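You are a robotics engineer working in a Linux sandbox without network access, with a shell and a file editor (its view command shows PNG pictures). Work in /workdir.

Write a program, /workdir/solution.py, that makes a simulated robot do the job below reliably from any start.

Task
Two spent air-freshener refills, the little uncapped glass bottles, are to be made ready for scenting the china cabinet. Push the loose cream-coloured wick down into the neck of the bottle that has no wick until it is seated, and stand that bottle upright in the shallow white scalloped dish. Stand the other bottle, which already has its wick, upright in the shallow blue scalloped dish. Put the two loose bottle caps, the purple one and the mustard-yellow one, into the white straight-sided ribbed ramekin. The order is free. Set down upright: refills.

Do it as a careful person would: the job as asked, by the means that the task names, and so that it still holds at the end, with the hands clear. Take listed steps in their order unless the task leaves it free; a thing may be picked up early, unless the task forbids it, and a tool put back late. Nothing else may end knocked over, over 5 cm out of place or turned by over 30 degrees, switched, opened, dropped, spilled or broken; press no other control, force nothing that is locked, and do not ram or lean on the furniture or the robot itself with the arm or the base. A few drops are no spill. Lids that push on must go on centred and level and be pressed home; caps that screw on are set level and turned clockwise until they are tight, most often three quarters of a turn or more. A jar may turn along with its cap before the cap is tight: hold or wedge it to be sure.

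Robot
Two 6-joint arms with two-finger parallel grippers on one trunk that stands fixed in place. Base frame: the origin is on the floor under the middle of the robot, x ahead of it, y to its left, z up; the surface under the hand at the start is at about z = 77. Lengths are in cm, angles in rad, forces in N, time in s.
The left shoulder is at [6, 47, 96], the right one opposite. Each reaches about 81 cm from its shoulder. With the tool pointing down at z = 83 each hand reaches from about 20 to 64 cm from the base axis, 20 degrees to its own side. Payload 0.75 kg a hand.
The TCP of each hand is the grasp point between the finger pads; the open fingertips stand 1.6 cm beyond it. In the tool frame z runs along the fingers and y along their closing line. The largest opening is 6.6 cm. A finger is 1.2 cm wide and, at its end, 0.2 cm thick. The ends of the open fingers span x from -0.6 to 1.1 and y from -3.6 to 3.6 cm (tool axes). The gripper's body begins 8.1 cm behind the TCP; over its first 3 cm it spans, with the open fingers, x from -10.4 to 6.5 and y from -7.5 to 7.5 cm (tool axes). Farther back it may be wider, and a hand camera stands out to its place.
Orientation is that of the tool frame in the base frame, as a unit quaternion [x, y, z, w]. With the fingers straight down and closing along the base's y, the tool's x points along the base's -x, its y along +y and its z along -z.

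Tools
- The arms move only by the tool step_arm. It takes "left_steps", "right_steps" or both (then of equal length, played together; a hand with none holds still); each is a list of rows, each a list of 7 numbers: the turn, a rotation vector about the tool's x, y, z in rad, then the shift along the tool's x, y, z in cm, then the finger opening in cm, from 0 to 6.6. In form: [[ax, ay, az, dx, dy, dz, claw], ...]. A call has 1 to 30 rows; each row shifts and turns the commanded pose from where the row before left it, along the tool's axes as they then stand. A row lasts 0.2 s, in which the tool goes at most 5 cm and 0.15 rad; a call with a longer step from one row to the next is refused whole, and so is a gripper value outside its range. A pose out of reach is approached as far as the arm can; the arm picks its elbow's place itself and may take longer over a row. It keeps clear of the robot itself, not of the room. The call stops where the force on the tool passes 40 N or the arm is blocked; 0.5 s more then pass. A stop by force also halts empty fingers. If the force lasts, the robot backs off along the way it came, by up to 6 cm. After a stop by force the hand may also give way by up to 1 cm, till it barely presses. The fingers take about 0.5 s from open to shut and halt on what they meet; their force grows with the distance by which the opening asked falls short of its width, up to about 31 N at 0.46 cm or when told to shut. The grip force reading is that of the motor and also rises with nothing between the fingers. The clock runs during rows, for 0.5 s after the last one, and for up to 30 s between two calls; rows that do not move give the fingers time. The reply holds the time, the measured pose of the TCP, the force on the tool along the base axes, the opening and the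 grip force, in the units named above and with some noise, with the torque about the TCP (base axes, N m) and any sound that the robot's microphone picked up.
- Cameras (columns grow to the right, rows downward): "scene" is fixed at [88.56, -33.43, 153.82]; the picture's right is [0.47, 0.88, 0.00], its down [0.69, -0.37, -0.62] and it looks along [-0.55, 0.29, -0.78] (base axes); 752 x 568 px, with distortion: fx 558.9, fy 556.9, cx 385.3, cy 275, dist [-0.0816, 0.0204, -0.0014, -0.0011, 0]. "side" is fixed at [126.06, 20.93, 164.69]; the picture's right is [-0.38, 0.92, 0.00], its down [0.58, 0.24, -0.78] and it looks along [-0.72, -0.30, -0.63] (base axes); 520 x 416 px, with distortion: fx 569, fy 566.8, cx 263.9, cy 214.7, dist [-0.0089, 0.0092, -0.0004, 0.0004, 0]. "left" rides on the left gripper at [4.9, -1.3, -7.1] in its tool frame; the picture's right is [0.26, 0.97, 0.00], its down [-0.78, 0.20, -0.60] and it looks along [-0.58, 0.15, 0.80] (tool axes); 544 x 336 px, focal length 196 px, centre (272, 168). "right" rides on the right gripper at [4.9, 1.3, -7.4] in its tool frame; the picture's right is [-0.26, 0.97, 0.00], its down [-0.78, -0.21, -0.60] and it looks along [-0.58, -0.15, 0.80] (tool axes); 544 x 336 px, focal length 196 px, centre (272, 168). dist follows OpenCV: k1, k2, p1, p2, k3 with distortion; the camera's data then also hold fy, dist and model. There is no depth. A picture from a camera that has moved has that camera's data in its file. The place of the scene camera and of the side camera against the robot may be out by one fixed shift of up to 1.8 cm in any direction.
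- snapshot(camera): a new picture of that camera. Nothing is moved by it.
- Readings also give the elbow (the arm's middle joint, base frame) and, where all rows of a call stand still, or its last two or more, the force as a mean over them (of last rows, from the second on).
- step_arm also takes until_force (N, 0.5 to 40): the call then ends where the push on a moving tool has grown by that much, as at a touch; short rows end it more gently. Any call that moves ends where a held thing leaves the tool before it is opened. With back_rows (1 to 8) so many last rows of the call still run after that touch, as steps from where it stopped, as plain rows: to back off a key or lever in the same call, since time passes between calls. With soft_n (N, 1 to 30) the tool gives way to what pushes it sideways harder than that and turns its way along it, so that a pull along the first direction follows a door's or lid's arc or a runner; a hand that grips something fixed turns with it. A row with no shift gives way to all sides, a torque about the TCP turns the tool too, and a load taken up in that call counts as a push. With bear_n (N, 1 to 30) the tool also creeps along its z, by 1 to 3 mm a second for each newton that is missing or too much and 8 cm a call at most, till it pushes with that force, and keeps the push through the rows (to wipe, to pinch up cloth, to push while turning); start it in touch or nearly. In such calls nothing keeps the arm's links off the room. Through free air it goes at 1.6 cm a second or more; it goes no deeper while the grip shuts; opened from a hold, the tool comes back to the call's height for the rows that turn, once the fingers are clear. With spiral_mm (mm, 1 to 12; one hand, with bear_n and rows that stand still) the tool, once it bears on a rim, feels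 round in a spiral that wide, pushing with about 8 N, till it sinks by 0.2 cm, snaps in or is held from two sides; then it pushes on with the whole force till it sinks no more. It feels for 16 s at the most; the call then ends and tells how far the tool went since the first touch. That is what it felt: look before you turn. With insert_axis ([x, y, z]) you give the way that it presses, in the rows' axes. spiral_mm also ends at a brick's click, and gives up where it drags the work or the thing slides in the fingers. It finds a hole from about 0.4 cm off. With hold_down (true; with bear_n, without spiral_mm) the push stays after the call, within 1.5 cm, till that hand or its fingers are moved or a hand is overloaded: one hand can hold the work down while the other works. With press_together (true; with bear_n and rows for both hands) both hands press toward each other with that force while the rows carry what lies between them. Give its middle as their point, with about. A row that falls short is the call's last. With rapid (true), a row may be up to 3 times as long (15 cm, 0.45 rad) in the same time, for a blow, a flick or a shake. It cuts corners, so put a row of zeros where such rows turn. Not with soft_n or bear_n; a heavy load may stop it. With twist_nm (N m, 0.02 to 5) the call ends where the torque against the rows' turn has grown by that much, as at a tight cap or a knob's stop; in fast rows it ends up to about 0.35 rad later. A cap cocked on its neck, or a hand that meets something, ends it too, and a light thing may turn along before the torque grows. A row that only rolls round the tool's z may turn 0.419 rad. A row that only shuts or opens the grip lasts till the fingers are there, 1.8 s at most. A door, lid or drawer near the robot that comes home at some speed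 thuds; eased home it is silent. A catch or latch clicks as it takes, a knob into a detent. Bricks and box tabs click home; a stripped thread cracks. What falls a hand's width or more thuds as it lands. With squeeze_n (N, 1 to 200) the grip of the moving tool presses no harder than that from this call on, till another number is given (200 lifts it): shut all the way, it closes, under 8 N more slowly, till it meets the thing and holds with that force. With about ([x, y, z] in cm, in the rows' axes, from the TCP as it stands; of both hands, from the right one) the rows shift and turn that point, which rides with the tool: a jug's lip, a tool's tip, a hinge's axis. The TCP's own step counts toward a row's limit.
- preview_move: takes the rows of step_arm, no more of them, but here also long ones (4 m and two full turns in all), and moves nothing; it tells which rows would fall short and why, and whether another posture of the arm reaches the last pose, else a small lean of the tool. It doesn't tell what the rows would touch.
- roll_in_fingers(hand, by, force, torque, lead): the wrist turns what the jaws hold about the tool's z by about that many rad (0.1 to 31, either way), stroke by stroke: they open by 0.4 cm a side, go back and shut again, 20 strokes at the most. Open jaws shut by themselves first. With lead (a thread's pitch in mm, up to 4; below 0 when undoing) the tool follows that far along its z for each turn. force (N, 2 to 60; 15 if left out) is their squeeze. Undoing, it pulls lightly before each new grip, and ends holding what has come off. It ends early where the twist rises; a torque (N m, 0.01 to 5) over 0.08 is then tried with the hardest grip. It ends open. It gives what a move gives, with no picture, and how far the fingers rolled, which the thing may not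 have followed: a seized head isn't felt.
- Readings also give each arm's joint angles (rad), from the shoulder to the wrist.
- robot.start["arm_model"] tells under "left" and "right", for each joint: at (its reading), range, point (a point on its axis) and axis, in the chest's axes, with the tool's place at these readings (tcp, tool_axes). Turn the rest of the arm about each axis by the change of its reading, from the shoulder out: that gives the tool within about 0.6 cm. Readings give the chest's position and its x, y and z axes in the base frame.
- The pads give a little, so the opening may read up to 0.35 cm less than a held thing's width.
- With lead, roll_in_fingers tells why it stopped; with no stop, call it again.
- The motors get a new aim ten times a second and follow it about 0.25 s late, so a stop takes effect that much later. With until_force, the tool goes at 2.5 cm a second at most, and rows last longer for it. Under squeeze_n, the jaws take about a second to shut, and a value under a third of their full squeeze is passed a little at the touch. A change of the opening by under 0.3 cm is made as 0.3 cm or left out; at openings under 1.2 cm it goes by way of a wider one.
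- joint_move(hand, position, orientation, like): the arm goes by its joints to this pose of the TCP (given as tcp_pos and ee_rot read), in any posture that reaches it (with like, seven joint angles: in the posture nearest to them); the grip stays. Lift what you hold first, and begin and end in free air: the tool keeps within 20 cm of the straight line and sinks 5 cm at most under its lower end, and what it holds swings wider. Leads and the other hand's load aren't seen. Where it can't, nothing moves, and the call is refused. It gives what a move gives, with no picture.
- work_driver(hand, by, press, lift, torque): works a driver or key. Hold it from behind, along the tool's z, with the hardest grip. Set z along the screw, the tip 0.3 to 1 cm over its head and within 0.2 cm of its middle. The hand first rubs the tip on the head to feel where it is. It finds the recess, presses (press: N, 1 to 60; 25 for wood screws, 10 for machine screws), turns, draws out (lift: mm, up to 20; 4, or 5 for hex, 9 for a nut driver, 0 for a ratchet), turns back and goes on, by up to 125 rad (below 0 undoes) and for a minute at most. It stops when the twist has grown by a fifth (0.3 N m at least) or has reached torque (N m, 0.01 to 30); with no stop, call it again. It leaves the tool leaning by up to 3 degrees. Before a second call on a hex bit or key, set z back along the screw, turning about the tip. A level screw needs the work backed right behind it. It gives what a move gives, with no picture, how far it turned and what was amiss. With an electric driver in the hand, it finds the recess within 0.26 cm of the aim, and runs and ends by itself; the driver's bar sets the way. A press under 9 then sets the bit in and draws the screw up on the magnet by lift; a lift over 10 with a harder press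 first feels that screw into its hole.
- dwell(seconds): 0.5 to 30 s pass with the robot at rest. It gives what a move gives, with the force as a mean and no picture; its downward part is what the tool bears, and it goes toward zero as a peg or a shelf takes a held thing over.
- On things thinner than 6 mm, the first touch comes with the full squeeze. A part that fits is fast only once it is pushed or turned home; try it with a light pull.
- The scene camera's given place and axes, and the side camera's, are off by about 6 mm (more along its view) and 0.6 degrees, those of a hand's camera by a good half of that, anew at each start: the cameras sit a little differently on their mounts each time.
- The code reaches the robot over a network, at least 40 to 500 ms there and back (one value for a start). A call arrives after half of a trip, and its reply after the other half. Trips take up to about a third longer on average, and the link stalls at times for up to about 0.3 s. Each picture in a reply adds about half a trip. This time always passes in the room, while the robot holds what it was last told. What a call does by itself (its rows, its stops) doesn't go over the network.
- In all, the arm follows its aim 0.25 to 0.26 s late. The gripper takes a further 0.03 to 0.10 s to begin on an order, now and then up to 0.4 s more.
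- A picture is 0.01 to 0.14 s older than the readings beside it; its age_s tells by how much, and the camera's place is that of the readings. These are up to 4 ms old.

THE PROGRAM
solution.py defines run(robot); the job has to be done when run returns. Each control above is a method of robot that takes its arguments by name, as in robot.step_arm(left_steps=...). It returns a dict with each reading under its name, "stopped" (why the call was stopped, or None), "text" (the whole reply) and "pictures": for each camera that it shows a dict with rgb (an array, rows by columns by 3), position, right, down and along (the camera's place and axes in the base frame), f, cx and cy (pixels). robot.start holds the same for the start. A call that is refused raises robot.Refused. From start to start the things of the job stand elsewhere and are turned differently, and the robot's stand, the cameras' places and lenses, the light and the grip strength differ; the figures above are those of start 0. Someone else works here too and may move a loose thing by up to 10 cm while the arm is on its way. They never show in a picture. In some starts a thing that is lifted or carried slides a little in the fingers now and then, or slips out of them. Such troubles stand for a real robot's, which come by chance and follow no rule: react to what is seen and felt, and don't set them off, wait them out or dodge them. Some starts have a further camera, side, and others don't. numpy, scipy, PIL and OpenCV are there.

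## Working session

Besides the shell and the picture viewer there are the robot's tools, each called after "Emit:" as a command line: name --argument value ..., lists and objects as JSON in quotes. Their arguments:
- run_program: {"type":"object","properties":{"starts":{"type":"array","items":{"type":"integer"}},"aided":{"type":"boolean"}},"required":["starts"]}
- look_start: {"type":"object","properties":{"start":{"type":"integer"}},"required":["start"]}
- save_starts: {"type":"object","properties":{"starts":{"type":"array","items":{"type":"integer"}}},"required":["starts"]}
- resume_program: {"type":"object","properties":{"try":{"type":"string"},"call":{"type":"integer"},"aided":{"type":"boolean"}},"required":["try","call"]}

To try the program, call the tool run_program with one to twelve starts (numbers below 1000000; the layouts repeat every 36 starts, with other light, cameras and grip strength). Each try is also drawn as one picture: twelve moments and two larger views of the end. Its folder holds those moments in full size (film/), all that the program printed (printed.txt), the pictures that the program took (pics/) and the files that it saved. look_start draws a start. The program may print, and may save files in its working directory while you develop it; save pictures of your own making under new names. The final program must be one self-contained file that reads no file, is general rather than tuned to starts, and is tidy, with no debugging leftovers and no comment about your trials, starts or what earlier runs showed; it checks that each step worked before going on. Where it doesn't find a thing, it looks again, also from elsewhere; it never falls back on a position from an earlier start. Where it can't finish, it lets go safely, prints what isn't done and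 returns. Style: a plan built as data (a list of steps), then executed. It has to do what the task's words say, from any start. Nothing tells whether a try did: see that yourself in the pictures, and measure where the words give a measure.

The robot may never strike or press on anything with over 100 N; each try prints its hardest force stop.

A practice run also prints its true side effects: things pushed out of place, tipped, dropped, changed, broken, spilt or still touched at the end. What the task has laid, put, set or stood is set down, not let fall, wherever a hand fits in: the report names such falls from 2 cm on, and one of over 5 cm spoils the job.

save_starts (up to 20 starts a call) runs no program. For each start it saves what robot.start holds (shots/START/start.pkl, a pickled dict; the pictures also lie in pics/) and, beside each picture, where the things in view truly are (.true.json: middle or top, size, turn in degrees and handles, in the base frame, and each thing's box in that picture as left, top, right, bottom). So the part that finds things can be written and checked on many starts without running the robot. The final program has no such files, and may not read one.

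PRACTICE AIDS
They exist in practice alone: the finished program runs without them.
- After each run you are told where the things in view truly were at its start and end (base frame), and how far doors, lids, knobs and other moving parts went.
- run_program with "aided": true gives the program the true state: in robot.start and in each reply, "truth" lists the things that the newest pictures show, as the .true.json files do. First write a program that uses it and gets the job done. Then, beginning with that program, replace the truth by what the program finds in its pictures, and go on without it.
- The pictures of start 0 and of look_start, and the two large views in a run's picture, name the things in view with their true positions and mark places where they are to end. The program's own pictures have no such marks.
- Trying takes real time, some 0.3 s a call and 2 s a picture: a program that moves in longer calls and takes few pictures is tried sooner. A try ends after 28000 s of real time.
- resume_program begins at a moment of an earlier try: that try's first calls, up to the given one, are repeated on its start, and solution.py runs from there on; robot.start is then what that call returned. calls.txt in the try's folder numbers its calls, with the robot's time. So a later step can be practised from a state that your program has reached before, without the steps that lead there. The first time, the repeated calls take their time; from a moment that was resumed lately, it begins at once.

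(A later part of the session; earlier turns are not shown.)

```bash
cd /workdir/dev; wc -l p*.py rec.py; cat p1_vision.py
```

```text
  402 p1_vision.py
  283 p2_arm.py
   86 p3_plan.py
  550 p4_job.py
   65 rec.py
 1386 total
"""Ready two air-freshener refills for the china cabinet and tidy their caps away.

Lengths are in cm and angles in rad, in the robot's base frame unless a name says otherwise.
"""
from dataclasses import dataclass, field, replace
from typing import Callable

import cv2
import numpy as np
from scipy.optimize import least_squares
from scipy.spatial.transform import Rotation

X, Y, Z = np.eye(3)
TABLE = 77.0
WORK_LOW, WORK_HIGH = np.array([15.0, -54.0]), np.array([86.0, 28.0])
WICK_LENGTH, WICK_RADIUS, WICK_PROUD = 8.0, 0.35, 2.4
COLLAR_RADIUS, HOLE_RADIUS = 1.1, 0.4
OPEN = 6.6
WICK_GRASP, WICK_TILT = 5.0, np.radians(60)


class Trouble(Exception):
    """A step did not go as intended."""


def unit(v):
    return v / np.maximum(np.linalg.norm(v, axis=-1, keepdims=True), 1e-9)


def dot(a, b):
    return np.sum(a * b, axis=-1, keepdims=True)


def flat(v):
    return v * [1, 1, 0]


def span(v):
    return np.linalg.norm(flat(v), axis=-1)


def heading(angle):
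    return np.stack([np.cos(angle), np.sin(angle), np.zeros_like(angle)], -1)


def bearing(v):
    return float(np.arctan2(v[1], v[0]))


def turn(axis, angle):
    return cv2.Rodrigues(np.asarray(axis, float) * angle)[0]


def turn_vector(matrix):
    return Rotation.from_matrix(matrix).as_rotvec()


def grid(low, high, step):
    """Points on the table between two corners."""
    x, y = np.meshgrid(np.arange(low[0], high[0], step), np.arange(low[1], high[1], step))
    return np.stack([x.ravel(), y.ravel(), np.full(x.size, TABLE)], 1)


# ---------------------------------------------------------------- the things

@dataclass(frozen=True)
class Kind:
    """A round thing: its size, how it looks, and its body as rings (inner and outer radius, bottom, top)."""
    radius: float
    height: float
    colour: str
    outline: str
    rings: tuple
    floor: float = 0.0


DISH = ((0, 5.4, 0, 0.7), (3.9, 5.4, 0, 2.1))
KINDS = {
    "white dish": Kind(5.3, 2.0, "white", "rim", DISH, floor=0.7),
    "blue dish": Kind(5.3, 2.0, "blue", "rim", DISH, floor=0.7),
    "ramekin": Kind(4.4, 4.5, "grey", "can", ((0, 4.5, 0, 1.0), (3.9, 4.5, 0, 4.6)), floor=1.0),
    "purple cap": Kind(1.25, 4.0, "purple", "can", ((0, 1.25, 0, 4.0),)),
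    "yellow cap": Kind(1.25, 4.0, "yellow", "can", ((0, 1.25, 0, 4.0),)),
    "bottle": Kind(2.05, 6.1, "white", "collar", ((0, 2.05, 0, 4.8), (0, COLLAR_RADIUS, 0, 6.1))),
    "wick": Kind(WICK_RADIUS, WICK_LENGTH, "cream", "rod", ((0, WICK_RADIUS, 0, WICK_LENGTH),)),
}


@dataclass
class Thing:
    """A thing as seen: the middle of its foot, and the direction from there to its top."""
    kind: str
    foot: np.ndarray
    axis: np.ndarray
    score: float = 0.0
    proud: float = 0.0

    @property
    def upright(self):
        return self.axis[2] > 0.9

    def at(self, height):
        return self.foot + self.axis * height

    @property
    def top(self):
        return self.at(KINDS[self.kind].height)

    @property
    def middle(self):
        return self.at(KINDS[self.kind].height / 2)

    @property
    def rings(self):
        kind = KINDS[self.kind]
        return kind.rings + (((0, WICK_RADIUS, 0, kind.height + self.proud),) if self.proud else ())

    def distance(self, points):
        """How far the nearest of these points is from the thing's body."""
        along = (points - self.foot) @ self.axis
        out = np.linalg.norm(points - self.foot - along[..., None] * self.axis, axis=-1)
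        nearest = np.inf
        for inner, outer, bottom, top in self.rings:
            sideways = np.maximum(out - outer, inner - out if inner else -np.inf)
            lengthwise = np.maximum(along - top, bottom - along)
            gap = np.hypot(np.maximum(sideways, 0), np.maximum(lengthwise, 0))
            nearest = min(nearest, (gap + np.minimum(np.maximum(sideways, lengthwise), 0)).min())
        return nearest


# ---------------------------------------------------------------- pictures

def ramp(value, low, high):
    return np.clip((value - low) / (high - low), 0, 1)


def chroma(rgb):
    """Brightness, red against green, and a violet-to-yellow measure on which the wood reads zero."""
    red, green, blue = np.moveaxis(np.log(rgb + 4), -1, 0)
    return rgb[..., 1:].mean(-1), red - green, blue - green + 0.55 * (red - green)


def likeness(colour, rgb):
    """How well white-balanced pixels suit a colour, from 0 to 1."""
    light, warm, violet = chroma(rgb)
    cool = violet - 1.55 * warm
    if colour == "purple":
        return ramp(violet, 0.14, 0.26) * ramp(warm, -0.08, 0.0)
    if colour == "yellow":
        return ramp(-violet, 0.1, 0.24) * ramp(warm, 0.08, 0.16)
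    if colour == "blue":
        return ramp(cool, 0.08, 0.16) * ramp(light, 70, 110)
    if colour == "cream":
        return ramp(light, 60, 90) * ramp(warm, 0.24, 0.16) * ramp(cool, -0.02, -0.08)
    if colour == "wood":
        return ramp(warm, 0.0, 0.06) * ramp(violet, -0.2, -0.12) * ramp(violet, 0.26, 0.14)
    neutral = ramp(cool, 0.15, 0.08) * ramp(warm, 0.15, 0.09) * ramp(violet, -0.17, -0.11)
    return neutral * (ramp(light, 70, 100) if colour == "white" else ramp(light, 35, 60))


def contrast(colour, inside, outside):
    """How clearly a thing of this colour ends between two pixels; about 1 at a plain edge."""
    light_in, warm_in, violet_in = chroma(inside)
    light_out, warm_out, violet_out = chroma(outside)
    if colour == "purple":
        return (violet_in - violet_out) / 0.25
    if colour == "yellow":
        return (violet_out - violet_in) / 0.2
    lighter = (light_in - light_out) / (light_in + light_out + 20) / 0.22
    return lighter + (warm_out - warm_in) / 0.5 if colour == "blue" else lighter


class View:
    """A picture together with the place it was taken from."""

    def __init__(self, picture):
        self.rgb = np.asarray(picture["rgb"], np.float32)
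        self.smooth = self.rgb
        self.hidden = np.zeros(self.rgb.shape[:2], np.uint8)
        self.position = np.array(picture["position"], float)
        self.axes = Rotation.from_matrix(
            np.array([picture[name] for name in ("right", "down", "along")], float).T).as_matrix()
        self.focal = float(picture["f"])
        self.centre = np.array([picture["cx"], picture["cy"]], float) - 0.5

    def balance(self, gains):
        self.smooth = cv2.GaussianBlur(self.rgb * gains.astype(np.float32), (0, 0), 0.7)

    def project(self, points):
        local = (points - self.position) @ self.axes
        return np.clip(local[..., :2] / np.maximum(local[..., 2:], 1e-3), -9, 9) * self.focal + self.centre

    def pixel_size(self, points):
        return np.linalg.norm(points - self.position, axis=-1, keepdims=True) / self.focal

    def sample(self, points):
        """The colours at these points, and which of them the picture shows."""
        image, (rows, columns) = self.smooth, self.hidden.shape
        u, v = np.moveaxis(self.project(points), -1, 0)
        seen = (u > 0) & (v > 0) & (u < columns - 1) & (v < rows - 1)
        u, v = np.where(seen, u, 0), np.where(seen, v, 0)
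        i, j = v.astype(int), u.astype(int)
        a, b = (v - i)[..., None].astype(np.float32), (u - j)[..., None].astype(np.float32)
        rgb = ((image[i, j] * (1 - b) + image[i, j + 1] * b) * (1 - a)
               + (image[i + 1, j] * (1 - b) + image[i + 1, j + 1] * b) * a)
        return rgb, seen & (self.hidden[i, j] == 0)

    def hide(self, points, margin=3):
        """Mark the convex body with these corners as blocking the view."""
        points = points[(points - self.position) @ self.axes[:, 2] > 0.3]
        if len(points) > 2:
            hull = cv2.convexHull(self.project(points).astype(np.int32))
            cv2.fillConvexPoly(self.hidden, hull, 1)
            cv2.polylines(self.hidden, [hull], True, 1, 2 * margin)


# ---------------------------------------------------------------- finding things in pictures

def seen_mean(values, seen):
    return (values * seen).sum(-1) / np.maximum(seen.sum(-1), 1)


def over_views(views, measure):
    """The mean of a measure over the pictures, each weighed by how much of the thing it shows."""
    total = weight = 0.0
    for view in views:
        value, seen = measure(view)
        shown = ramp(seen.mean(-1), 0.15, 0.45)
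        total, weight = total + shown * value, weight + shown
    return total / np.maximum(weight, 1 if len(views) < 4 else 2)


def colour_share(views, colour, points):
    def measure(view):
        rgb, seen = view.sample(points)
        return seen_mean(likeness(colour, rgb), seen), seen
    return over_views(views, measure)


def stands_out(views, colour, spots, around):
    """How clearly these spots differ from what is around them."""
    def measure(view):
        rgb, seen = view.sample(spots[:, None] + np.vstack([0 * Z, around]))
        return np.tanh(contrast(colour, rgb[:, :1], rgb[:, 1:])).mean(1), seen & seen.all(1, keepdims=True)
    return over_views(views, measure)


def sketch(view, kind, foot, axis):
    """For each pose: points on the outline, the way out of the thing there, and points on its body."""
    foot, axis = foot[:, None], axis[:, None]
    top = foot + axis * kind.height
    sight = view.position - (foot + top) / 2
    near = unit(sight - axis * dot(sight, axis) + 1e-6 * X)
    side = np.cross(axis, near)

    def spokes(angles):
        return near * np.cos(angles)[:, None] + side * np.sin(angles)[:, None]

    def rim(centre, radius, out, sign=1):
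        return centre + radius * out, np.cross(axis, out), sign * out

    if kind.outline in ("rim", "collar"):
        radius = kind.radius if kind.outline == "rim" else COLLAR_RADIUS
        out = spokes(np.linspace(0, 2 * np.pi, 24, endpoint=False))
        parts, body = [rim(top, radius, out)], top + 0.7 * radius * out[:, 1::2]
        if kind.outline == "collar":
            parts.append(rim(top, HOLE_RADIUS, out[:, 1::2], -1))
    else:
        can = kind.outline == "can"
        spine = foot + axis * kind.height * (np.linspace(0.1, 0.9, 5) if can else np.linspace(0.04, 0.66, 9))[:, None]
        parts = [np.broadcast_arrays(spine + sign * kind.radius * side, axis, sign * side) for sign in (1, -1)]
        body = np.concatenate([spine + share * kind.radius * side for share in ((-0.6, 0, 0.6) if can else (0,))], 1)
        if can:
            for centre, face in ((foot, -axis), (top, axis)):
                out = -spokes(np.linspace(-1.4, 1.4, 9)) * np.sign(dot(view.position - centre, face))
                parts.append(rim(centre, kind.radius, out))
        else:
            parts.append(np.broadcast_arrays(foot + kind.radius * side * np.linspace(-0.5, 0.5, 6)[:, None], side, -axis))
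    points, along, away = (np.concatenate(part, 1) for part in zip(*parts))
    outward = unit(np.cross(along, points - view.position))
    return points, outward * np.sign(dot(outward, away)), body


def support(views, name, foot, axis, slack=0.0, firm=1.0):
    """How well the pictures bear out a thing in each of these poses, from 0 to 1."""
    kind = KINDS[name]
    thinnest = HOLE_RADIUS if kind.outline == "collar" else kind.radius

    def measure(view):
        points, outward, body = sketch(view, kind, foot, axis)
        reach = np.maximum(1.2 * view.pixel_size(points), max(slack, 0.05 * thinnest))
        inside, seen_in = view.sample(points - outward * np.minimum(reach, 0.7 * thinnest))
        outside, seen_out = view.sample(points + outward * reach)
        edges = seen_mean(np.tanh(firm * contrast(kind.colour, inside, outside)), seen_in & seen_out)
        rgb, seen = view.sample(body)
        return np.maximum(edges, 0) * np.sqrt(ramp(seen_mean(likeness(kind.colour, rgb), seen), 0.1, 0.6)), seen_in & seen_out
    return over_views(views, measure)


def refine(views, thing, height_doubt=0.0):
    """Shift a thing, and turn it if it lies, until its outline sits best in the pictures."""
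    anchor = 0.0 if thing.upright else 0.35 * KINDS[thing.kind].height
    centre, yaw, rise = thing.at(anchor), bearing(thing.axis), 0.0
    ray = unit((thing.top if thing.upright else centre) - views[-1].position)
    ticks = (0.0, -1.0, 1.0)
    moves = np.array([(a, b, c, d) for a in ticks for b in ticks for c in (ticks if height_doubt else (0,))
                      for d in ((0,) if thing.upright else ticks)])
    for step in np.repeat([0.3, 0.15, 0.08, 0.04, 0.02, 0.01], 3):
        shift = step * (flat(moves[:, :3]) + 2 * moves[:, 2:3] * ray)
        yaws = yaw + step * moves[:, 3] / max(anchor, 1)
        axes = np.tile(thing.axis, (len(moves), 1)) if thing.upright else heading(yaws)
        scores = support(views, thing.kind, centre + shift - anchor * axes, axes, step, firm=0.4)
        if height_doubt:
            scores = scores - 0.004 * ((rise + shift[:, 2]) / height_doubt) ** 2
        best = scores.argmax()
        centre, yaw, rise, axis = centre + shift[best], yaws[best], rise + shift[best, 2], axes[best]
    foot = centre - anchor * axis
    return replace(thing, foot=foot, axis=axis, score=float(support(views, thing.kind, foot[None], axis[None], firm=1.5)[0]))


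def in_batches(function, *arrays):
    return np.concatenate([np.zeros(0)] + [function(*(array[i:i + 5000] for array in arrays))
                                           for i in range(0, len(arrays[0]), 5000)])


def search(views, name, low, high, lying=False, level=TABLE, most=4):
    """The likeliest places for a thing of this kind between two corners, best first."""
    kind = KINDS[name]
    step = 0.6 if kind.radius > 3 else 0.3

    def coloured(points):
        return in_batches(lambda part: colour_share(views, kind.colour, part), points)

    spots = grid(low, high, step) + Z * (level - TABLE + (kind.radius if lying else 0))
    probes = (Z[None] * 0 if lying else Z[None] * kind.height / 2 if kind.outline == "can"
              else Z * kind.height + heading(np.arange(3) * 2.1) * (3.5 if kind.outline == "rim" else 0.75))
    spots = spots[coloured(spots[:, None] + probes) > 0.3]
    if lying:
        count, sweep, anchor = (36, 2 * np.pi, 0.35) if kind.outline == "rod" else (12, np.pi, 0.5)
        around = heading(np.arange(6) * np.pi / 3) * (kind.radius + 0.6)
        spots = spots[in_batches(lambda part: stands_out(views, kind.colour, part, around), spots) > 0.3]
        axes = np.tile(heading(np.arange(count) * sweep / count), (len(spots), 1))
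        feet = np.repeat(spots, count, 0) - axes * kind.height * anchor
        keep = coloured(feet[:, None] + axes[:, None] * kind.height * np.array([[0.1], [0.6]])) > 0.45
        feet, axes = feet[keep], axes[keep]
    else:
        feet, axes = spots, np.tile(Z, (len(spots), 1))
    scores = in_batches(lambda foot, axis: support(views, name, foot, axis, step), feet, axes)
    middles, found = feet + axes * kind.height / 2, []
    while len(found) < most and len(scores) and scores.max() > 0.25:
        best = scores.argmax()
        found.append(refine(views, Thing(name, feet[best], axes[best]), 0.4))
        scores[span(middles - middles[best]) < max(kind.radius * 1.5, kind.height / 2 if lying else 0)] = 0
    return sorted(found, key=lambda thing: -thing.score)


def wick_shadow(views, bottle):
    """How much darker the far side of the collar looks than its flanks: a wick in the neck hides it."""
    def measure(view):
        sight = unit(bottle.top - view.position)
        far = unit(flat(sight))
        side, radii = np.cross(Z, far), np.linspace(0.62, 0.85, 3)[:, None]
        rgb, seen = view.sample(bottle.top + np.vstack([radii * far, radii * side, -radii * side]))
        light = chroma(rgb)[0]
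        return 1 - light[:3].mean() / max(light[3:].mean(), 1), seen & seen.all() & (0.4 < -sight[2] < 0.95)
    return float(over_views(views, measure))


def cap_in_ramekin(views, name, ramekin):
    """The cap as seen through the ramekin's mouth, or None."""
    mouth = grid((-3.6, -3.6), (3.7, 3.7), 0.3) * [1, 1, 0]
    mouth = ramekin.top + mouth[span(mouth) < 3.6]
    shares = np.array([likeness(KINDS[name].colour, rgb) * seen for rgb, seen in (view.sample(mouth) for view in views)])
    if shares.mean(1).max() < 0.04:
        return None
    middle = np.average(mouth, axis=0, weights=shares.mean(0) ** 3)
    return Thing(name, flat(middle) + Z * ramekin.at(KINDS["ramekin"].floor)[2], Z, 1.0)


def slid_wick(view, wick):
    """The held wick as the picture shows it: it may have slid along itself or been turned aside."""
    side = unit(np.cross(wick.axis, wick.foot - view.position))
    gap = 1.2 * view.pixel_size(wick.foot)

    def differs(inside, outside):
        first, second = (chroma(view.sample(points)[0]) for points in (inside, outside))
        return np.tanh(np.hypot((first[0] - second[0]) / (first[0] + second[0] + 20) / 0.25, (first[2] - second[2]) / 0.25))

    def flanks(spine):
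        return [differs(spine + sign * side * (WICK_RADIUS - gap), spine + sign * side * (WICK_RADIUS + gap)) for sign in (1, -1)]

    lengths = np.arange(-2.0, 2.51, 0.02)
    offsets = np.arange(-0.2, 0.21, 0.01)
    stretch = np.linspace(0.4, 3.0, 14)[:, None]
    spines = wick.foot + wick.axis * stretch + side * offsets[:, None, None] * (1 - stretch / WICK_GRASP)
    foot = wick.foot + side * offsets[np.sum(flanks(spines), axis=(0, 2)).argmax()]
    tips = (foot + wick.axis * lengths[:, None])[:, None]
    across = side * np.linspace(-0.15, 0.15, 3)[:, None]
    within, beyond = (np.minimum(*flanks(tips + sign * wick.axis * np.linspace(0.15, 0.6, 5)[:, None])).mean(1) for sign in (1, -1))
    ends = differs(tips + across + wick.axis * gap, tips + across - wick.axis * gap).mean(1)
    best = (ends + within - beyond - 0.15 * np.minimum(abs(lengths), 1)).argmax()
    return replace(wick, foot=tips[best, 0], score=float(min(ends[best], within[best])))
```

```bash
cd /workdir/dev; cat p2_arm.py
```

```text
# ---------------------------------------------------------------- the arms

def box(low, high):
    return np.array([[x, y, z] for x in (low[0], high[0]) for y in (low[1], high[1]) for z in (low[2], high[2])], float)


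def finger(sign, opening):
    """The corners of one finger in tool axes."""
    sections = ((1.6, 0.6, 0.2), (-4.5, 2.7, 2.6), (-7.5, 1.5, 2.6))
    return np.array([[side * half, sign * (opening / 2 + out), z]
                     for z, half, thick in sections for side in (1, -1) for out in (0, thick)])


class Arm:
    """One arm, steered by its true joint angles: turret, shoulder, elbow, forearm, wrist pitch, wrist roll.

    The readings are off by fixed offsets, which calibration finds. The soft joints trail their
    command by an amount that depends on the way they last turned, and the command allows for that.
    """

    LOWEST = np.array([-2.9, -1.7, 0.5, -2.9, -1.7, -2.9])
    HIGHEST = np.array([2.9, 1.15, 2.95, 2.9, 2.05, 2.9])
    STRAIGHT_WRIST = 0.22

    def __init__(self, robot, side):
        self.robot, self.side, self.reading = robot, side, robot.start
        model = robot.start["arm_model"][side]
        shoulder, elbow, wrist = np.array(model["point"])[[1, 3, 5]]
        self.shoulder = shoulder + Z * robot.start["chest position"][2]
        self.upper, self.fore, self.hand = (np.linalg.norm(link) for link in
                                            (elbow - shoulder, wrist - elbow, model["tcp"] - wrist))
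        link = elbow - shoulder
        self.crook = np.arctan2(np.cross(model["axis"][1], Z) @ link, link[2]) - model["at"][1]
        self.sign = 1 if side == "right" else -1
        self.signs = np.array([self.sign, 1, 1, self.sign, 1, self.sign])
        self.offsets, self.mount, self.calibrated = np.zeros(6), np.zeros(6), False
        self.gains, self.claw, self.held = np.ones(3), OPEN, None
        self.resync()

    def resync(self):
        """Take the place where the arm stands as the one it was told."""
        self.command, self.goal = self.read_joints, self.joints
        self.rising = np.ones(6, bool)

    @property
    def read_joints(self):
        return np.delete(self.reading[f"{self.side}_joint angles"], 2) * self.signs

    @property
    def joints(self):
        return self.read_joints + self.offsets

    @property
    def tcp(self):
        return self.pose(self.joints)[0] - self.pose(self.read_joints)[0] + self.reading[f"{self.side}_tcp_pos"]

    @property
    def axes(self):
        return self.pose(self.joints)[1]

    @property
    def opening(self):
        return self.reading[f"{self.side}_opening"]

    @property
    def force(self):
        return np.array(self.reading[f"{self.side}_ft_force"])

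    def pose(self, q):
        turret = turn(Z, q[0])
        forearm = turret @ turn(Y, q[1] + q[2])
        axes = forearm @ turn(Z, q[3]) @ turn(Y, q[4]) @ turn(Z, q[5])
        upper_arm = turret @ turn(Y, q[1] + self.crook)
        return self.shoulder + self.upper * upper_arm[:, 2] + self.fore * forearm[:, 2] + self.hand * axes[:, 2], axes

    def reach_wrist(self, wrist):
        """The first three joints for this place of the wrist, or for the nearest that it can take."""
        wrist = wrist - self.shoulder
        cosine = (wrist @ wrist - self.upper ** 2 - self.fore ** 2) / (2 * self.upper * self.fore)
        bend = np.clip(np.arccos(np.clip(cosine, -1, 1)), self.LOWEST[2] - self.crook, self.HIGHEST[2] - self.crook)
        lean = np.arctan2(span(wrist), wrist[2]) - np.arctan2(self.fore * np.sin(bend),
                                                              self.upper + self.fore * np.cos(bend))
        return np.array([bearing(wrist), lean - self.crook, bend + self.crook])

    def solve(self, tcp, axes, near=np.zeros(6)):
        """The joint angles for a pose, or None where it is out of reach."""
        q = self.reach_wrist(tcp - self.hand * axes[:, 2])
        rest = (turn(Z, q[0]) @ turn(Y, q[1] + q[2])).T @ axes
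        forearm = near[3] + (bearing(rest[:, 2]) - near[3] + np.pi / 2) % np.pi - np.pi / 2
        rest = turn(Z, -forearm) @ rest
        pitch = np.arctan2(rest[0, 2], rest[2, 2])
        q = np.r_[q, forearm, pitch, bearing((turn(Y, -pitch) @ rest)[:, 0])]
        return q if np.all(q > self.LOWEST + 1e-6) and np.all(q < self.HIGHEST - 1e-6) else None

    def shifted(self, q, shift):
        tcp, axes = self.pose(q)
        return self.solve(tcp + shift, axes, q)

    def keep_wrist(self, q, tcp):
        """The posture that takes the TCP to this place, or near it, with the hand pitched and rolled as in q."""
        q, pitch = q.copy(), q[[1, 2, 4]].sum()
        for _ in range(8):
            q[:3] = self.reach_wrist(tcp - self.hand * self.pose(q)[1][:, 2])
            q[4] = np.clip(pitch - q[1] - q[2], self.LOWEST[4], self.HIGHEST[4])
        return q

    def line(self, start, end, step=2.5):
        """The postures that take the TCP along a straight line."""
        (here, _), (there, _) = self.pose(start), self.pose(end)
        count = int(np.ceil(max(np.linalg.norm(there - here) / step, np.linalg.norm(end - start) / 0.1) - 1e-3))
        return [self.keep_wrist(start + (end - start) * share, here + (there - here) * share)
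                for share in np.arange(1, count) / count] + [end] * (count > 0)

    def lag(self, q):
        """By how much each joint trails its command, given the way it last turned."""
        tcp, axes = self.pose(q)
        radius = (span(tcp - self.shoulder) + span(tcp - self.hand * axes[:, 2] - self.shoulder)) / 2
        beyond_elbow = radius - self.upper * np.sin(q[1] + self.crook)
        return np.where(self.rising, [-2.6, 0.07 * radius, -2.5, -3, -3, -3],
                        [2.6, 0.88 * radius, 0.46 * beyond_elbow, 3, 6.5, 3]) / 1000

    def command_for(self, q):
        change = q - self.goal
        self.rising = np.where(abs(change) > 5e-4, change > 0, self.rising)
        self.goal = q
        return q - self.offsets - self.lag(q)

    def rows_to(self, command):
        (here, old), (there, new) = self.pose(self.command), self.pose(command)
        rotation, shift = turn_vector(old.T @ new), old.T @ (there - here)
        if np.linalg.norm(rotation) > 0.145 or np.linalg.norm(shift) > 4.8:
            return self.rows_to((self.command + command) / 2) + self.rows_to(command)
        self.command = command
        return [[*rotation.tolist(), *shift.tolist(), float(self.claw)]]

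    def send(self, rows, **options):
        for first in range(0, len(rows), 30):
            self.reading = self.robot.step_arm(**{f"{self.side}_steps": rows[first:first + 30]}, **options)
            if self.reading["stopped"] or "out of reach" in self.reading["text"]:
                self.resync()
                raise Trouble(f"the {self.side} arm was stopped: {self.reading['stopped'] or 'out of reach'}")

    def hop(self, command):
        tcp, axes = self.pose(command)
        self.reading = self.robot.joint_move(
            hand=self.side, position=tcp.tolist(), orientation=Rotation.from_matrix(axes).as_quat().tolist(),
            like=np.insert(command * self.signs, 2, 0).tolist())
        self.command = command
        if self.reading["stopped"]:
            self.resync()
            raise Trouble(f"the {self.side} arm was stopped: {self.reading['stopped']}")

    def follow(self, path, **options):
        """Go along a path. Rows cannot lead through a straight wrist, so the arm goes by its joints there."""
        commands = [self.command_for(q) for q in path]
        rows, previous = [], self.command
        for index, command in enumerate(commands):
            if min(abs(command[4]), abs(previous[4])) > self.STRAIGHT_WRIST and command[4] * previous[4] > 0 \
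                    and abs(previous[4] - self.command[4]) < 1e-9:
                rows += self.rows_to(command)
            elif index == len(commands) - 1 or abs(command[4]) > self.STRAIGHT_WRIST \
                    or np.linalg.norm(self.pose(command)[0] - self.pose(self.command)[0]) > 5:
                self.send(rows, **options)
                rows = []
                self.hop(command)
            previous = command
        self.send(rows, **options)

    def go(self, q, step=2.5, **options):
        self.follow(self.line(self.goal, q, step), **options)

    def shift(self, shift, step=1.0, **options):
        q = self.shifted(self.goal, shift)
        if q is None:
            raise Trouble(f"the {self.side} arm cannot reach")
        self.go(q, step, **options)

    def lower(self, target, step, in_hand=np.zeros(3)):
        """Lower a point of the hand onto a target step by step. Tells whether something held it up."""
        history = []
        while True:
            left = target - self.tcp - self.axes @ in_hand
            if left[2] > -0.08:
                return False
            drop = min(-left[2] + 0.05, step if history else max(step, 0.7))
            self.shift(flat(left) * min(0.7, 0.5 / max(span(left), 1e-6)) - Z * drop, step=0.8)
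            history.append((self.tcp[2] - self.pose(self.goal)[0][2], self.force[2]))
            shortfall, push = history[-1] - np.min(history[-5:], axis=0)
            if shortfall > 0.3 or (push > 5 and shortfall > 0.1):
                return True

    def rest(self, seconds=0.5):
        self.reading = self.robot.dwell(seconds=seconds)

    def grip(self, opening, **options):
        self.claw = opening
        self.send(self.rows_to(self.command) * 2, **options)

    def snap(self):
        """A picture of the hand's camera, taken at rest, with the fingers marked as hiding the view."""
        self.rest()
        picture = self.robot.snapshot(camera=self.side)["pictures"][self.side]
        view = View(picture)
        tcp, axes = self.pose(self.read_joints)
        view.joints, view.on_hand = self.read_joints, (axes.T @ (view.position - tcp), axes.T @ view.axes)
        self.place(view)
        tcp, axes = self.pose(self.joints)
        for sign in (1, -1):
            view.hide(tcp + finger(sign, self.opening) @ axes.T, margin=6)
        return view

    def camera_pose(self, view, offsets, mount):
        tcp, axes = self.pose(view.joints + offsets)
        return tcp + axes @ (view.on_hand[0] + mount[:3]), axes @ turn(mount[3:], 1.0) @ view.on_hand[1]

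    def place(self, view):
        view.position, view.axes = self.camera_pose(view, self.offsets, self.mount)
        view.balance(self.gains)

    def calibrate(self, views):
        """Find the joint offsets and the camera's seat under which the pictures agree with each other."""
        marks = [landmarks(view) for view in views]
        pairs = [(i, j, *same_landmarks(marks[i], marks[j])) for i in range(len(views)) for j in range(i)]
        pairs = [pair for pair in pairs if len(pair[2]) >= 6]
        if sum(len(pair[2]) for pair in pairs) < 100:
            raise Trouble(f"the {self.side} camera shows too little to calibrate the arm")
        doubt = np.r_[np.radians([0.5, 0.5, 0.5, 4, 4, 4]), [0.3] * 3, np.radians([0.35] * 3)]

        def misfit(x, pixels):
            poses = [self.camera_pose(view, x[:6], x[6:]) for view in views]
            errors = []
            for i, j, rays_i, rays_j in pairs:
                a, b, base = rays_i @ poses[i][1].T, rays_j @ poses[j][1].T, poses[i][0] - poses[j][0]
                normal_a, normal_b = np.cross(base, a), np.cross(base, b)
                errors.append(dot(normal_a, b) / np.sqrt(dot(normal_a, normal_a) + dot(normal_b, normal_b)))
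            errors = np.concatenate(errors).ravel() * views[0].focal / pixels
            return np.r_[np.sign(errors) * np.sqrt(np.log1p(errors ** 2)), x / doubt]

        x = np.zeros(12)
        for pixels in (8, 3, 1, 0.5):
            x = least_squares(misfit, x, x_scale=doubt, args=(pixels,)).x
        self.goal = self.goal + x[:6] - self.offsets
        self.offsets, self.mount, self.gains, self.calibrated = x[:6], x[6:], white_gains(views), True
        for view in views:
            self.place(view)


def white_gains(views):
    """The colour gains that make the brightest things in these pictures white."""
    pixels = np.vstack([view.rgb[view.hidden == 0][::7] for view in views])
    pixels = pixels[pixels.max(1) < 250]
    bright = pixels[pixels.mean(1) >= np.percentile(pixels.mean(1), 85)]
    return np.median(bright[:, 1:2] / np.maximum(bright, 1), axis=0)


def landmarks(view):
    """Distinctive spots of a picture: their rays in the camera's axes, and their descriptors."""
    grey = (255 * np.sqrt(view.rgb.mean(-1) / 255)).astype(np.uint8)
    spots, looks = cv2.SIFT_create(contrastThreshold=0.02, enable_precise_upscale=True).detectAndCompute(grey, 1 - view.hidden)
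    if len(spots) < 2:
        return np.zeros((2, 3)), np.zeros((2, 128))
    pixels = np.array([spot.pt for spot in spots])
    rays = unit(np.c_[(pixels - view.centre) / view.focal, np.ones(len(pixels))])
    return rays, np.sqrt(looks / looks.sum(1, keepdims=True))


def same_landmarks(first, second):
    """The rays to the spots that two pictures share, leaving out those that ride with the camera."""
    alike = first[1] @ second[1].T
    partner = alike.argmax(1)
    gaps = np.sqrt(np.maximum(2 - 2 * np.sort(alike, 1)[:, -2:], 0))
    keep = (gaps[:, 1] < 0.78 * gaps[:, 0]) & (alike.argmax(0)[partner] == np.arange(len(alike)))
    keep &= np.linalg.norm(first[0] - second[0][partner], axis=1) > 0.02
    return first[0][keep], second[0][partner[keep]]


def hand_axes(down, facing, tilt):
    """Tool axes that lean from one direction toward another, with the camera on the trailing side."""
    z = down * np.cos(tilt) + facing * np.sin(tilt)
    x = down * np.sin(tilt) - facing * np.cos(tilt)
    return np.stack([x, np.cross(z, x), z], 1)
```

```bash
cd /workdir/dev; cat p3_plan.py; cat rec.py; cat build.sh
```

```text
# ---------------------------------------------------------------- room for the hand

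def lattice(low, high, step=2.0):
    ticks = [np.linspace(a, b, int(np.ceil((b - a) / step)) + 1) for a, b in zip(low, high)]
    return np.stack(np.meshgrid(*ticks), -1).reshape(-1, 3)


NO_LOAD = np.zeros((0, 3))
GRIPPER_BODY = np.vstack([lattice((-2, -7.5, -12), (2, 7.5, -7)), lattice((-11, -2.4, -14), (-6.5, 2.4, -8)),
                          lattice((4, -2.4, -11), (6.5, 2.4, -6.6)), lattice((-4, -4, -20), (4, 4, -12), 4.0)])


def finger_points(opening):
    shares = np.linspace(0, 1, 7)[:, None, None]
    points = []
    for sign in (1, -1):
        tip, knuckle, root = finger(sign, opening).reshape(3, 4, 3)
        for corners in (tip + shares * (knuckle - tip), knuckle + shares[2::2] * (root - knuckle)):
            points += [corners.reshape(-1, 3), ((corners[:, :2] + corners[:, 2:]) / 2).reshape(-1, 3)]
    return np.vstack(points)


def clearance(poses, opening, things, load=NO_LOAD):
    """The least room that the gripper and its load have in any of these poses."""
    hand = np.vstack([GRIPPER_BODY, finger_points(opening), load])
    points = np.array([tcp + hand @ axes.T for tcp, axes in poses])
    room = points[:, :len(GRIPPER_BODY), 2].min() - TABLE - 0.5
    points = points[points[..., 2] < TABLE + 13]
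    return min([room] + [thing.distance(points) for thing in things if len(points)])


def strain(q):
    """How awkward a posture is for fine work: a nearly straight wrist or elbow, or a folded elbow."""
    wrist = 20 * ramp(abs(q[4]), 0.33, 0.25) + ramp(abs(q[4]), 0.9, 0.3) ** 2
    return wrist + 1.5 * ramp(q[2], 1.0, 0.5) ** 2 + ramp(q[2], 2.7, 2.95)


@dataclass(order=True)
class Stance:
    """A posture for taking or leaving a thing, rated by how awkward and how cramped it is."""
    cost: float = np.inf
    q: np.ndarray = field(default=None, compare=False)


def rate(arm, tcp, axes, opening, things, load, rise):
    q = arm.solve(tcp, axes)
    above = None if q is None else arm.solve(tcp + Z * rise, axes, q)
    if above is None or q[4] * above[4] < 0:
        return Stance()
    room = clearance([(tcp + Z * height, axes) for height in (0, rise / 3)], opening, things, load)
    return Stance(max(strain(q), strain(above)) + 2 * max(0.0, 1.4 - room) ** 2 + 10 * (room < 0.2), q)


def best_stance(arm, point, in_hand, tilt, opening, things, load=NO_LOAD, rise=6.0):
    """The best way to face a point with the tool so tilted, and a given point of the hand on it."""
    best = Stance()
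    things = [thing for thing in things if span(thing.foot - point) < 22]
    for swing in sorted(np.arange(-1.5, 1.51, 0.15), key=abs):
        if 0.5 * swing ** 2 < best.cost:
            axes = hand_axes(-Z, heading(bearing(point - arm.shoulder) + swing), tilt)
            stance = rate(arm, point - axes @ in_hand, axes, opening, things, load, rise)
            best = min(best, replace(stance, cost=stance.cost + 0.5 * swing ** 2))
    return best


def route(arm, end, things, load, level):
    """A path to a posture that keeps to this height or more: straight if it can, else round or over things."""
    def lifted(q, height):
        tcp, axes = arm.pose(q)
        return arm.keep_wrist(q, tcp + Z * max(0.0, height - tcp[2]))

    best, most_room = None, -np.inf
    for extra, aside in ((0, 0), (0, 6), (0, -6), (0, 12), (0, -12), (3, 0), (6, 0), (9, 0), (13, 0)):
        first, last = lifted(arm.goal, level + extra), lifted(end, level + extra)
        here, there = arm.pose(first)[0], arm.pose(last)[0]
        middle = arm.keep_wrist((first + last) / 2, (here + there) / 2 + aside * unit(np.cross(Z, there - here)))
        across = arm.line(first, middle) + arm.line(middle, last)
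        poses = [arm.pose(q) for q in arm.line(first, middle, 1.5) + arm.line(middle, last, 1.5)]
        room = min(clearance(poses, max(arm.opening, 1.0), things, load), *(tcp[2] - level + 2 for tcp, _ in poses))
        if room > most_room:
            best, most_room = arm.line(arm.goal, first, 1.5) + across + arm.line(last, end, 1.5), room
        if room > 1.2:
            break
    return best


# ---- development only: record every call
import pickle as _pickle, traceback as _tb
np.set_printoptions(suppress=True, precision=2, linewidth=200)
_TN={'white dish':'white scent dish','blue dish':'blue scent dish','ramekin':'ramekin','purple cap':'lavender refill cap','yellow cap':'vanilla refill cap','bare bottle':'vanilla refill bottle','wicked bottle':'lavender refill bottle','wick':'vanilla wick'}
class _Rec:
    def __init__(s, robot):
        s._r = robot; s.start = robot.start; s.Refused = robot.Refused; s.log = []; s.truth = {}; s.notes = []
        s._t(robot.start)
    def _t(s, r):
        for t in r.get('truth') or []:
            o = s.truth.get(t['name']); s.truth[t['name']] = t
            if o and t['name'] in _TN.values() and (np.linalg.norm(np.subtract(o['centre'], t['centre'])) > 0.25 or abs(o.get('tilt',0)-t.get('tilt',0))>3):
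                s.note('      truth', t['name'], t['centre'], t.get('tilt'))
    def note(s, *a): s.notes.append(' '.join(map(str, (len(s.log),) + a)))
    def __getattr__(s, n):
        def f(**kw):
            try: r = getattr(s._r, n)(**kw)
            except s._r.Refused as e:
                s.log.append((n, kw, str(e))); s.note('REFUSED', n, e); raise
            s.log.append((n, kw, r)); s._t(r)
            odd = [l for l in r['text'].split('\n') if n != 'snapshot' and not l.startswith(('left_', 'right_', 'chest', 'time', 'right joints', 'left joints', 'stops so far'))]
            if odd: s.note('  !!', n, [o[:150] for o in odd])
            return r
        return f
_R = [None]
def _fmt(v):
    if isinstance(v, Arm): return v.side
    if isinstance(v, Thing): return '%s%s%s sc %.2f%s' % (v.kind, v.foot, '' if v.upright else v.axis, v.score, ' proud' if v.proud else '')
    if isinstance(v, (View, list, dict, Hold)): return ''
    if isinstance(v, tuple): return ' '.join(map(_fmt, v))
    if isinstance(v, float): return '%.2f' % v
    return str(v)
def _trace(owner, name, after=None, args=True):
    f = getattr(owner, name) if not isinstance(owner, dict) else owner[name]
    def g(*a, **k):
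        try: r = f(*a, **k)
        except Trouble as e:
            _R[0].note(name, 'TROUBLE', e); raise
        _R[0].note(name, _fmt(tuple(a[1:])) if args else '', '->', _fmt(r), after(a, r) if after else '')
        return r
    if isinstance(owner, dict): owner[name] = g
    else: setattr(owner, name, g)
def _tw():
    w, b = (_R[0].truth.get(n) for n in ('vanilla wick', 'vanilla refill bottle'))
    return ('true wick %s t%s bottle %s t%s' % (w['centre'], w['tilt'], b['centre'], b['tilt'])) if w and b else ''
_trace(Job, 'survey', lambda a, r: '\n' + '\n'.join('      %s: %s' % (n, _fmt(t)) for n, t in a[0].things.items()))
_trace(Job, 'best_way')
_trace(Job, 'look_for', lambda a, r: a[2] + ': ' + _fmt(a[0].things[a[2]]), False)
_trace(Job, 'take', lambda a, r: 'op %.2f foot %s q %s' % (a[1].opening, a[1].held.thing.foot, a[1].joints))
_trace(Job, 'set_down', lambda a, r: '', False)
_trace(Job, 'aim', lambda a, r: _fmt(a[0].things[a[2]]))
_trace(Job, 'press_home', lambda a, r: 'proud %.2f' % a[0].proud)
_trace(Arm, 'calibrate', lambda a, r: '%s %s' % (np.degrees(a[0].offsets), a[0].mount[:3]))
_trace(Arm, 'lower', lambda a, r: 'left %s Fz %.1f %s' % (a[0].tcp + a[0].axes @ (a[3] if len(a) > 3 else 0 * Z) - a[1], a[0].force[2], _tw() if a[0].held and a[0].held.name == 'wick' else ''), False)
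_trace(globals(), 'slid_wick', lambda a, r: 'moved %s' % (r.foot - a[1].foot), False)
_run = run
def run(robot):
    r = _R[0] = _Rec(robot)
    try: _run(r)
    except Exception: print(_tb.format_exc()[-900:])
    finally:
        open('notes.txt', 'w').write('\n'.join(r.notes) + '\n')
        if type(robot).__name__ != 'Replay': _pickle.dump((r.start, r.log), open('log.pkl', 'wb'))
#!/bin/bash
cd /workdir/dev; cat "$@" > ../solution.py; python -m py_compile ../solution.py && wc -l ../solution.py
```

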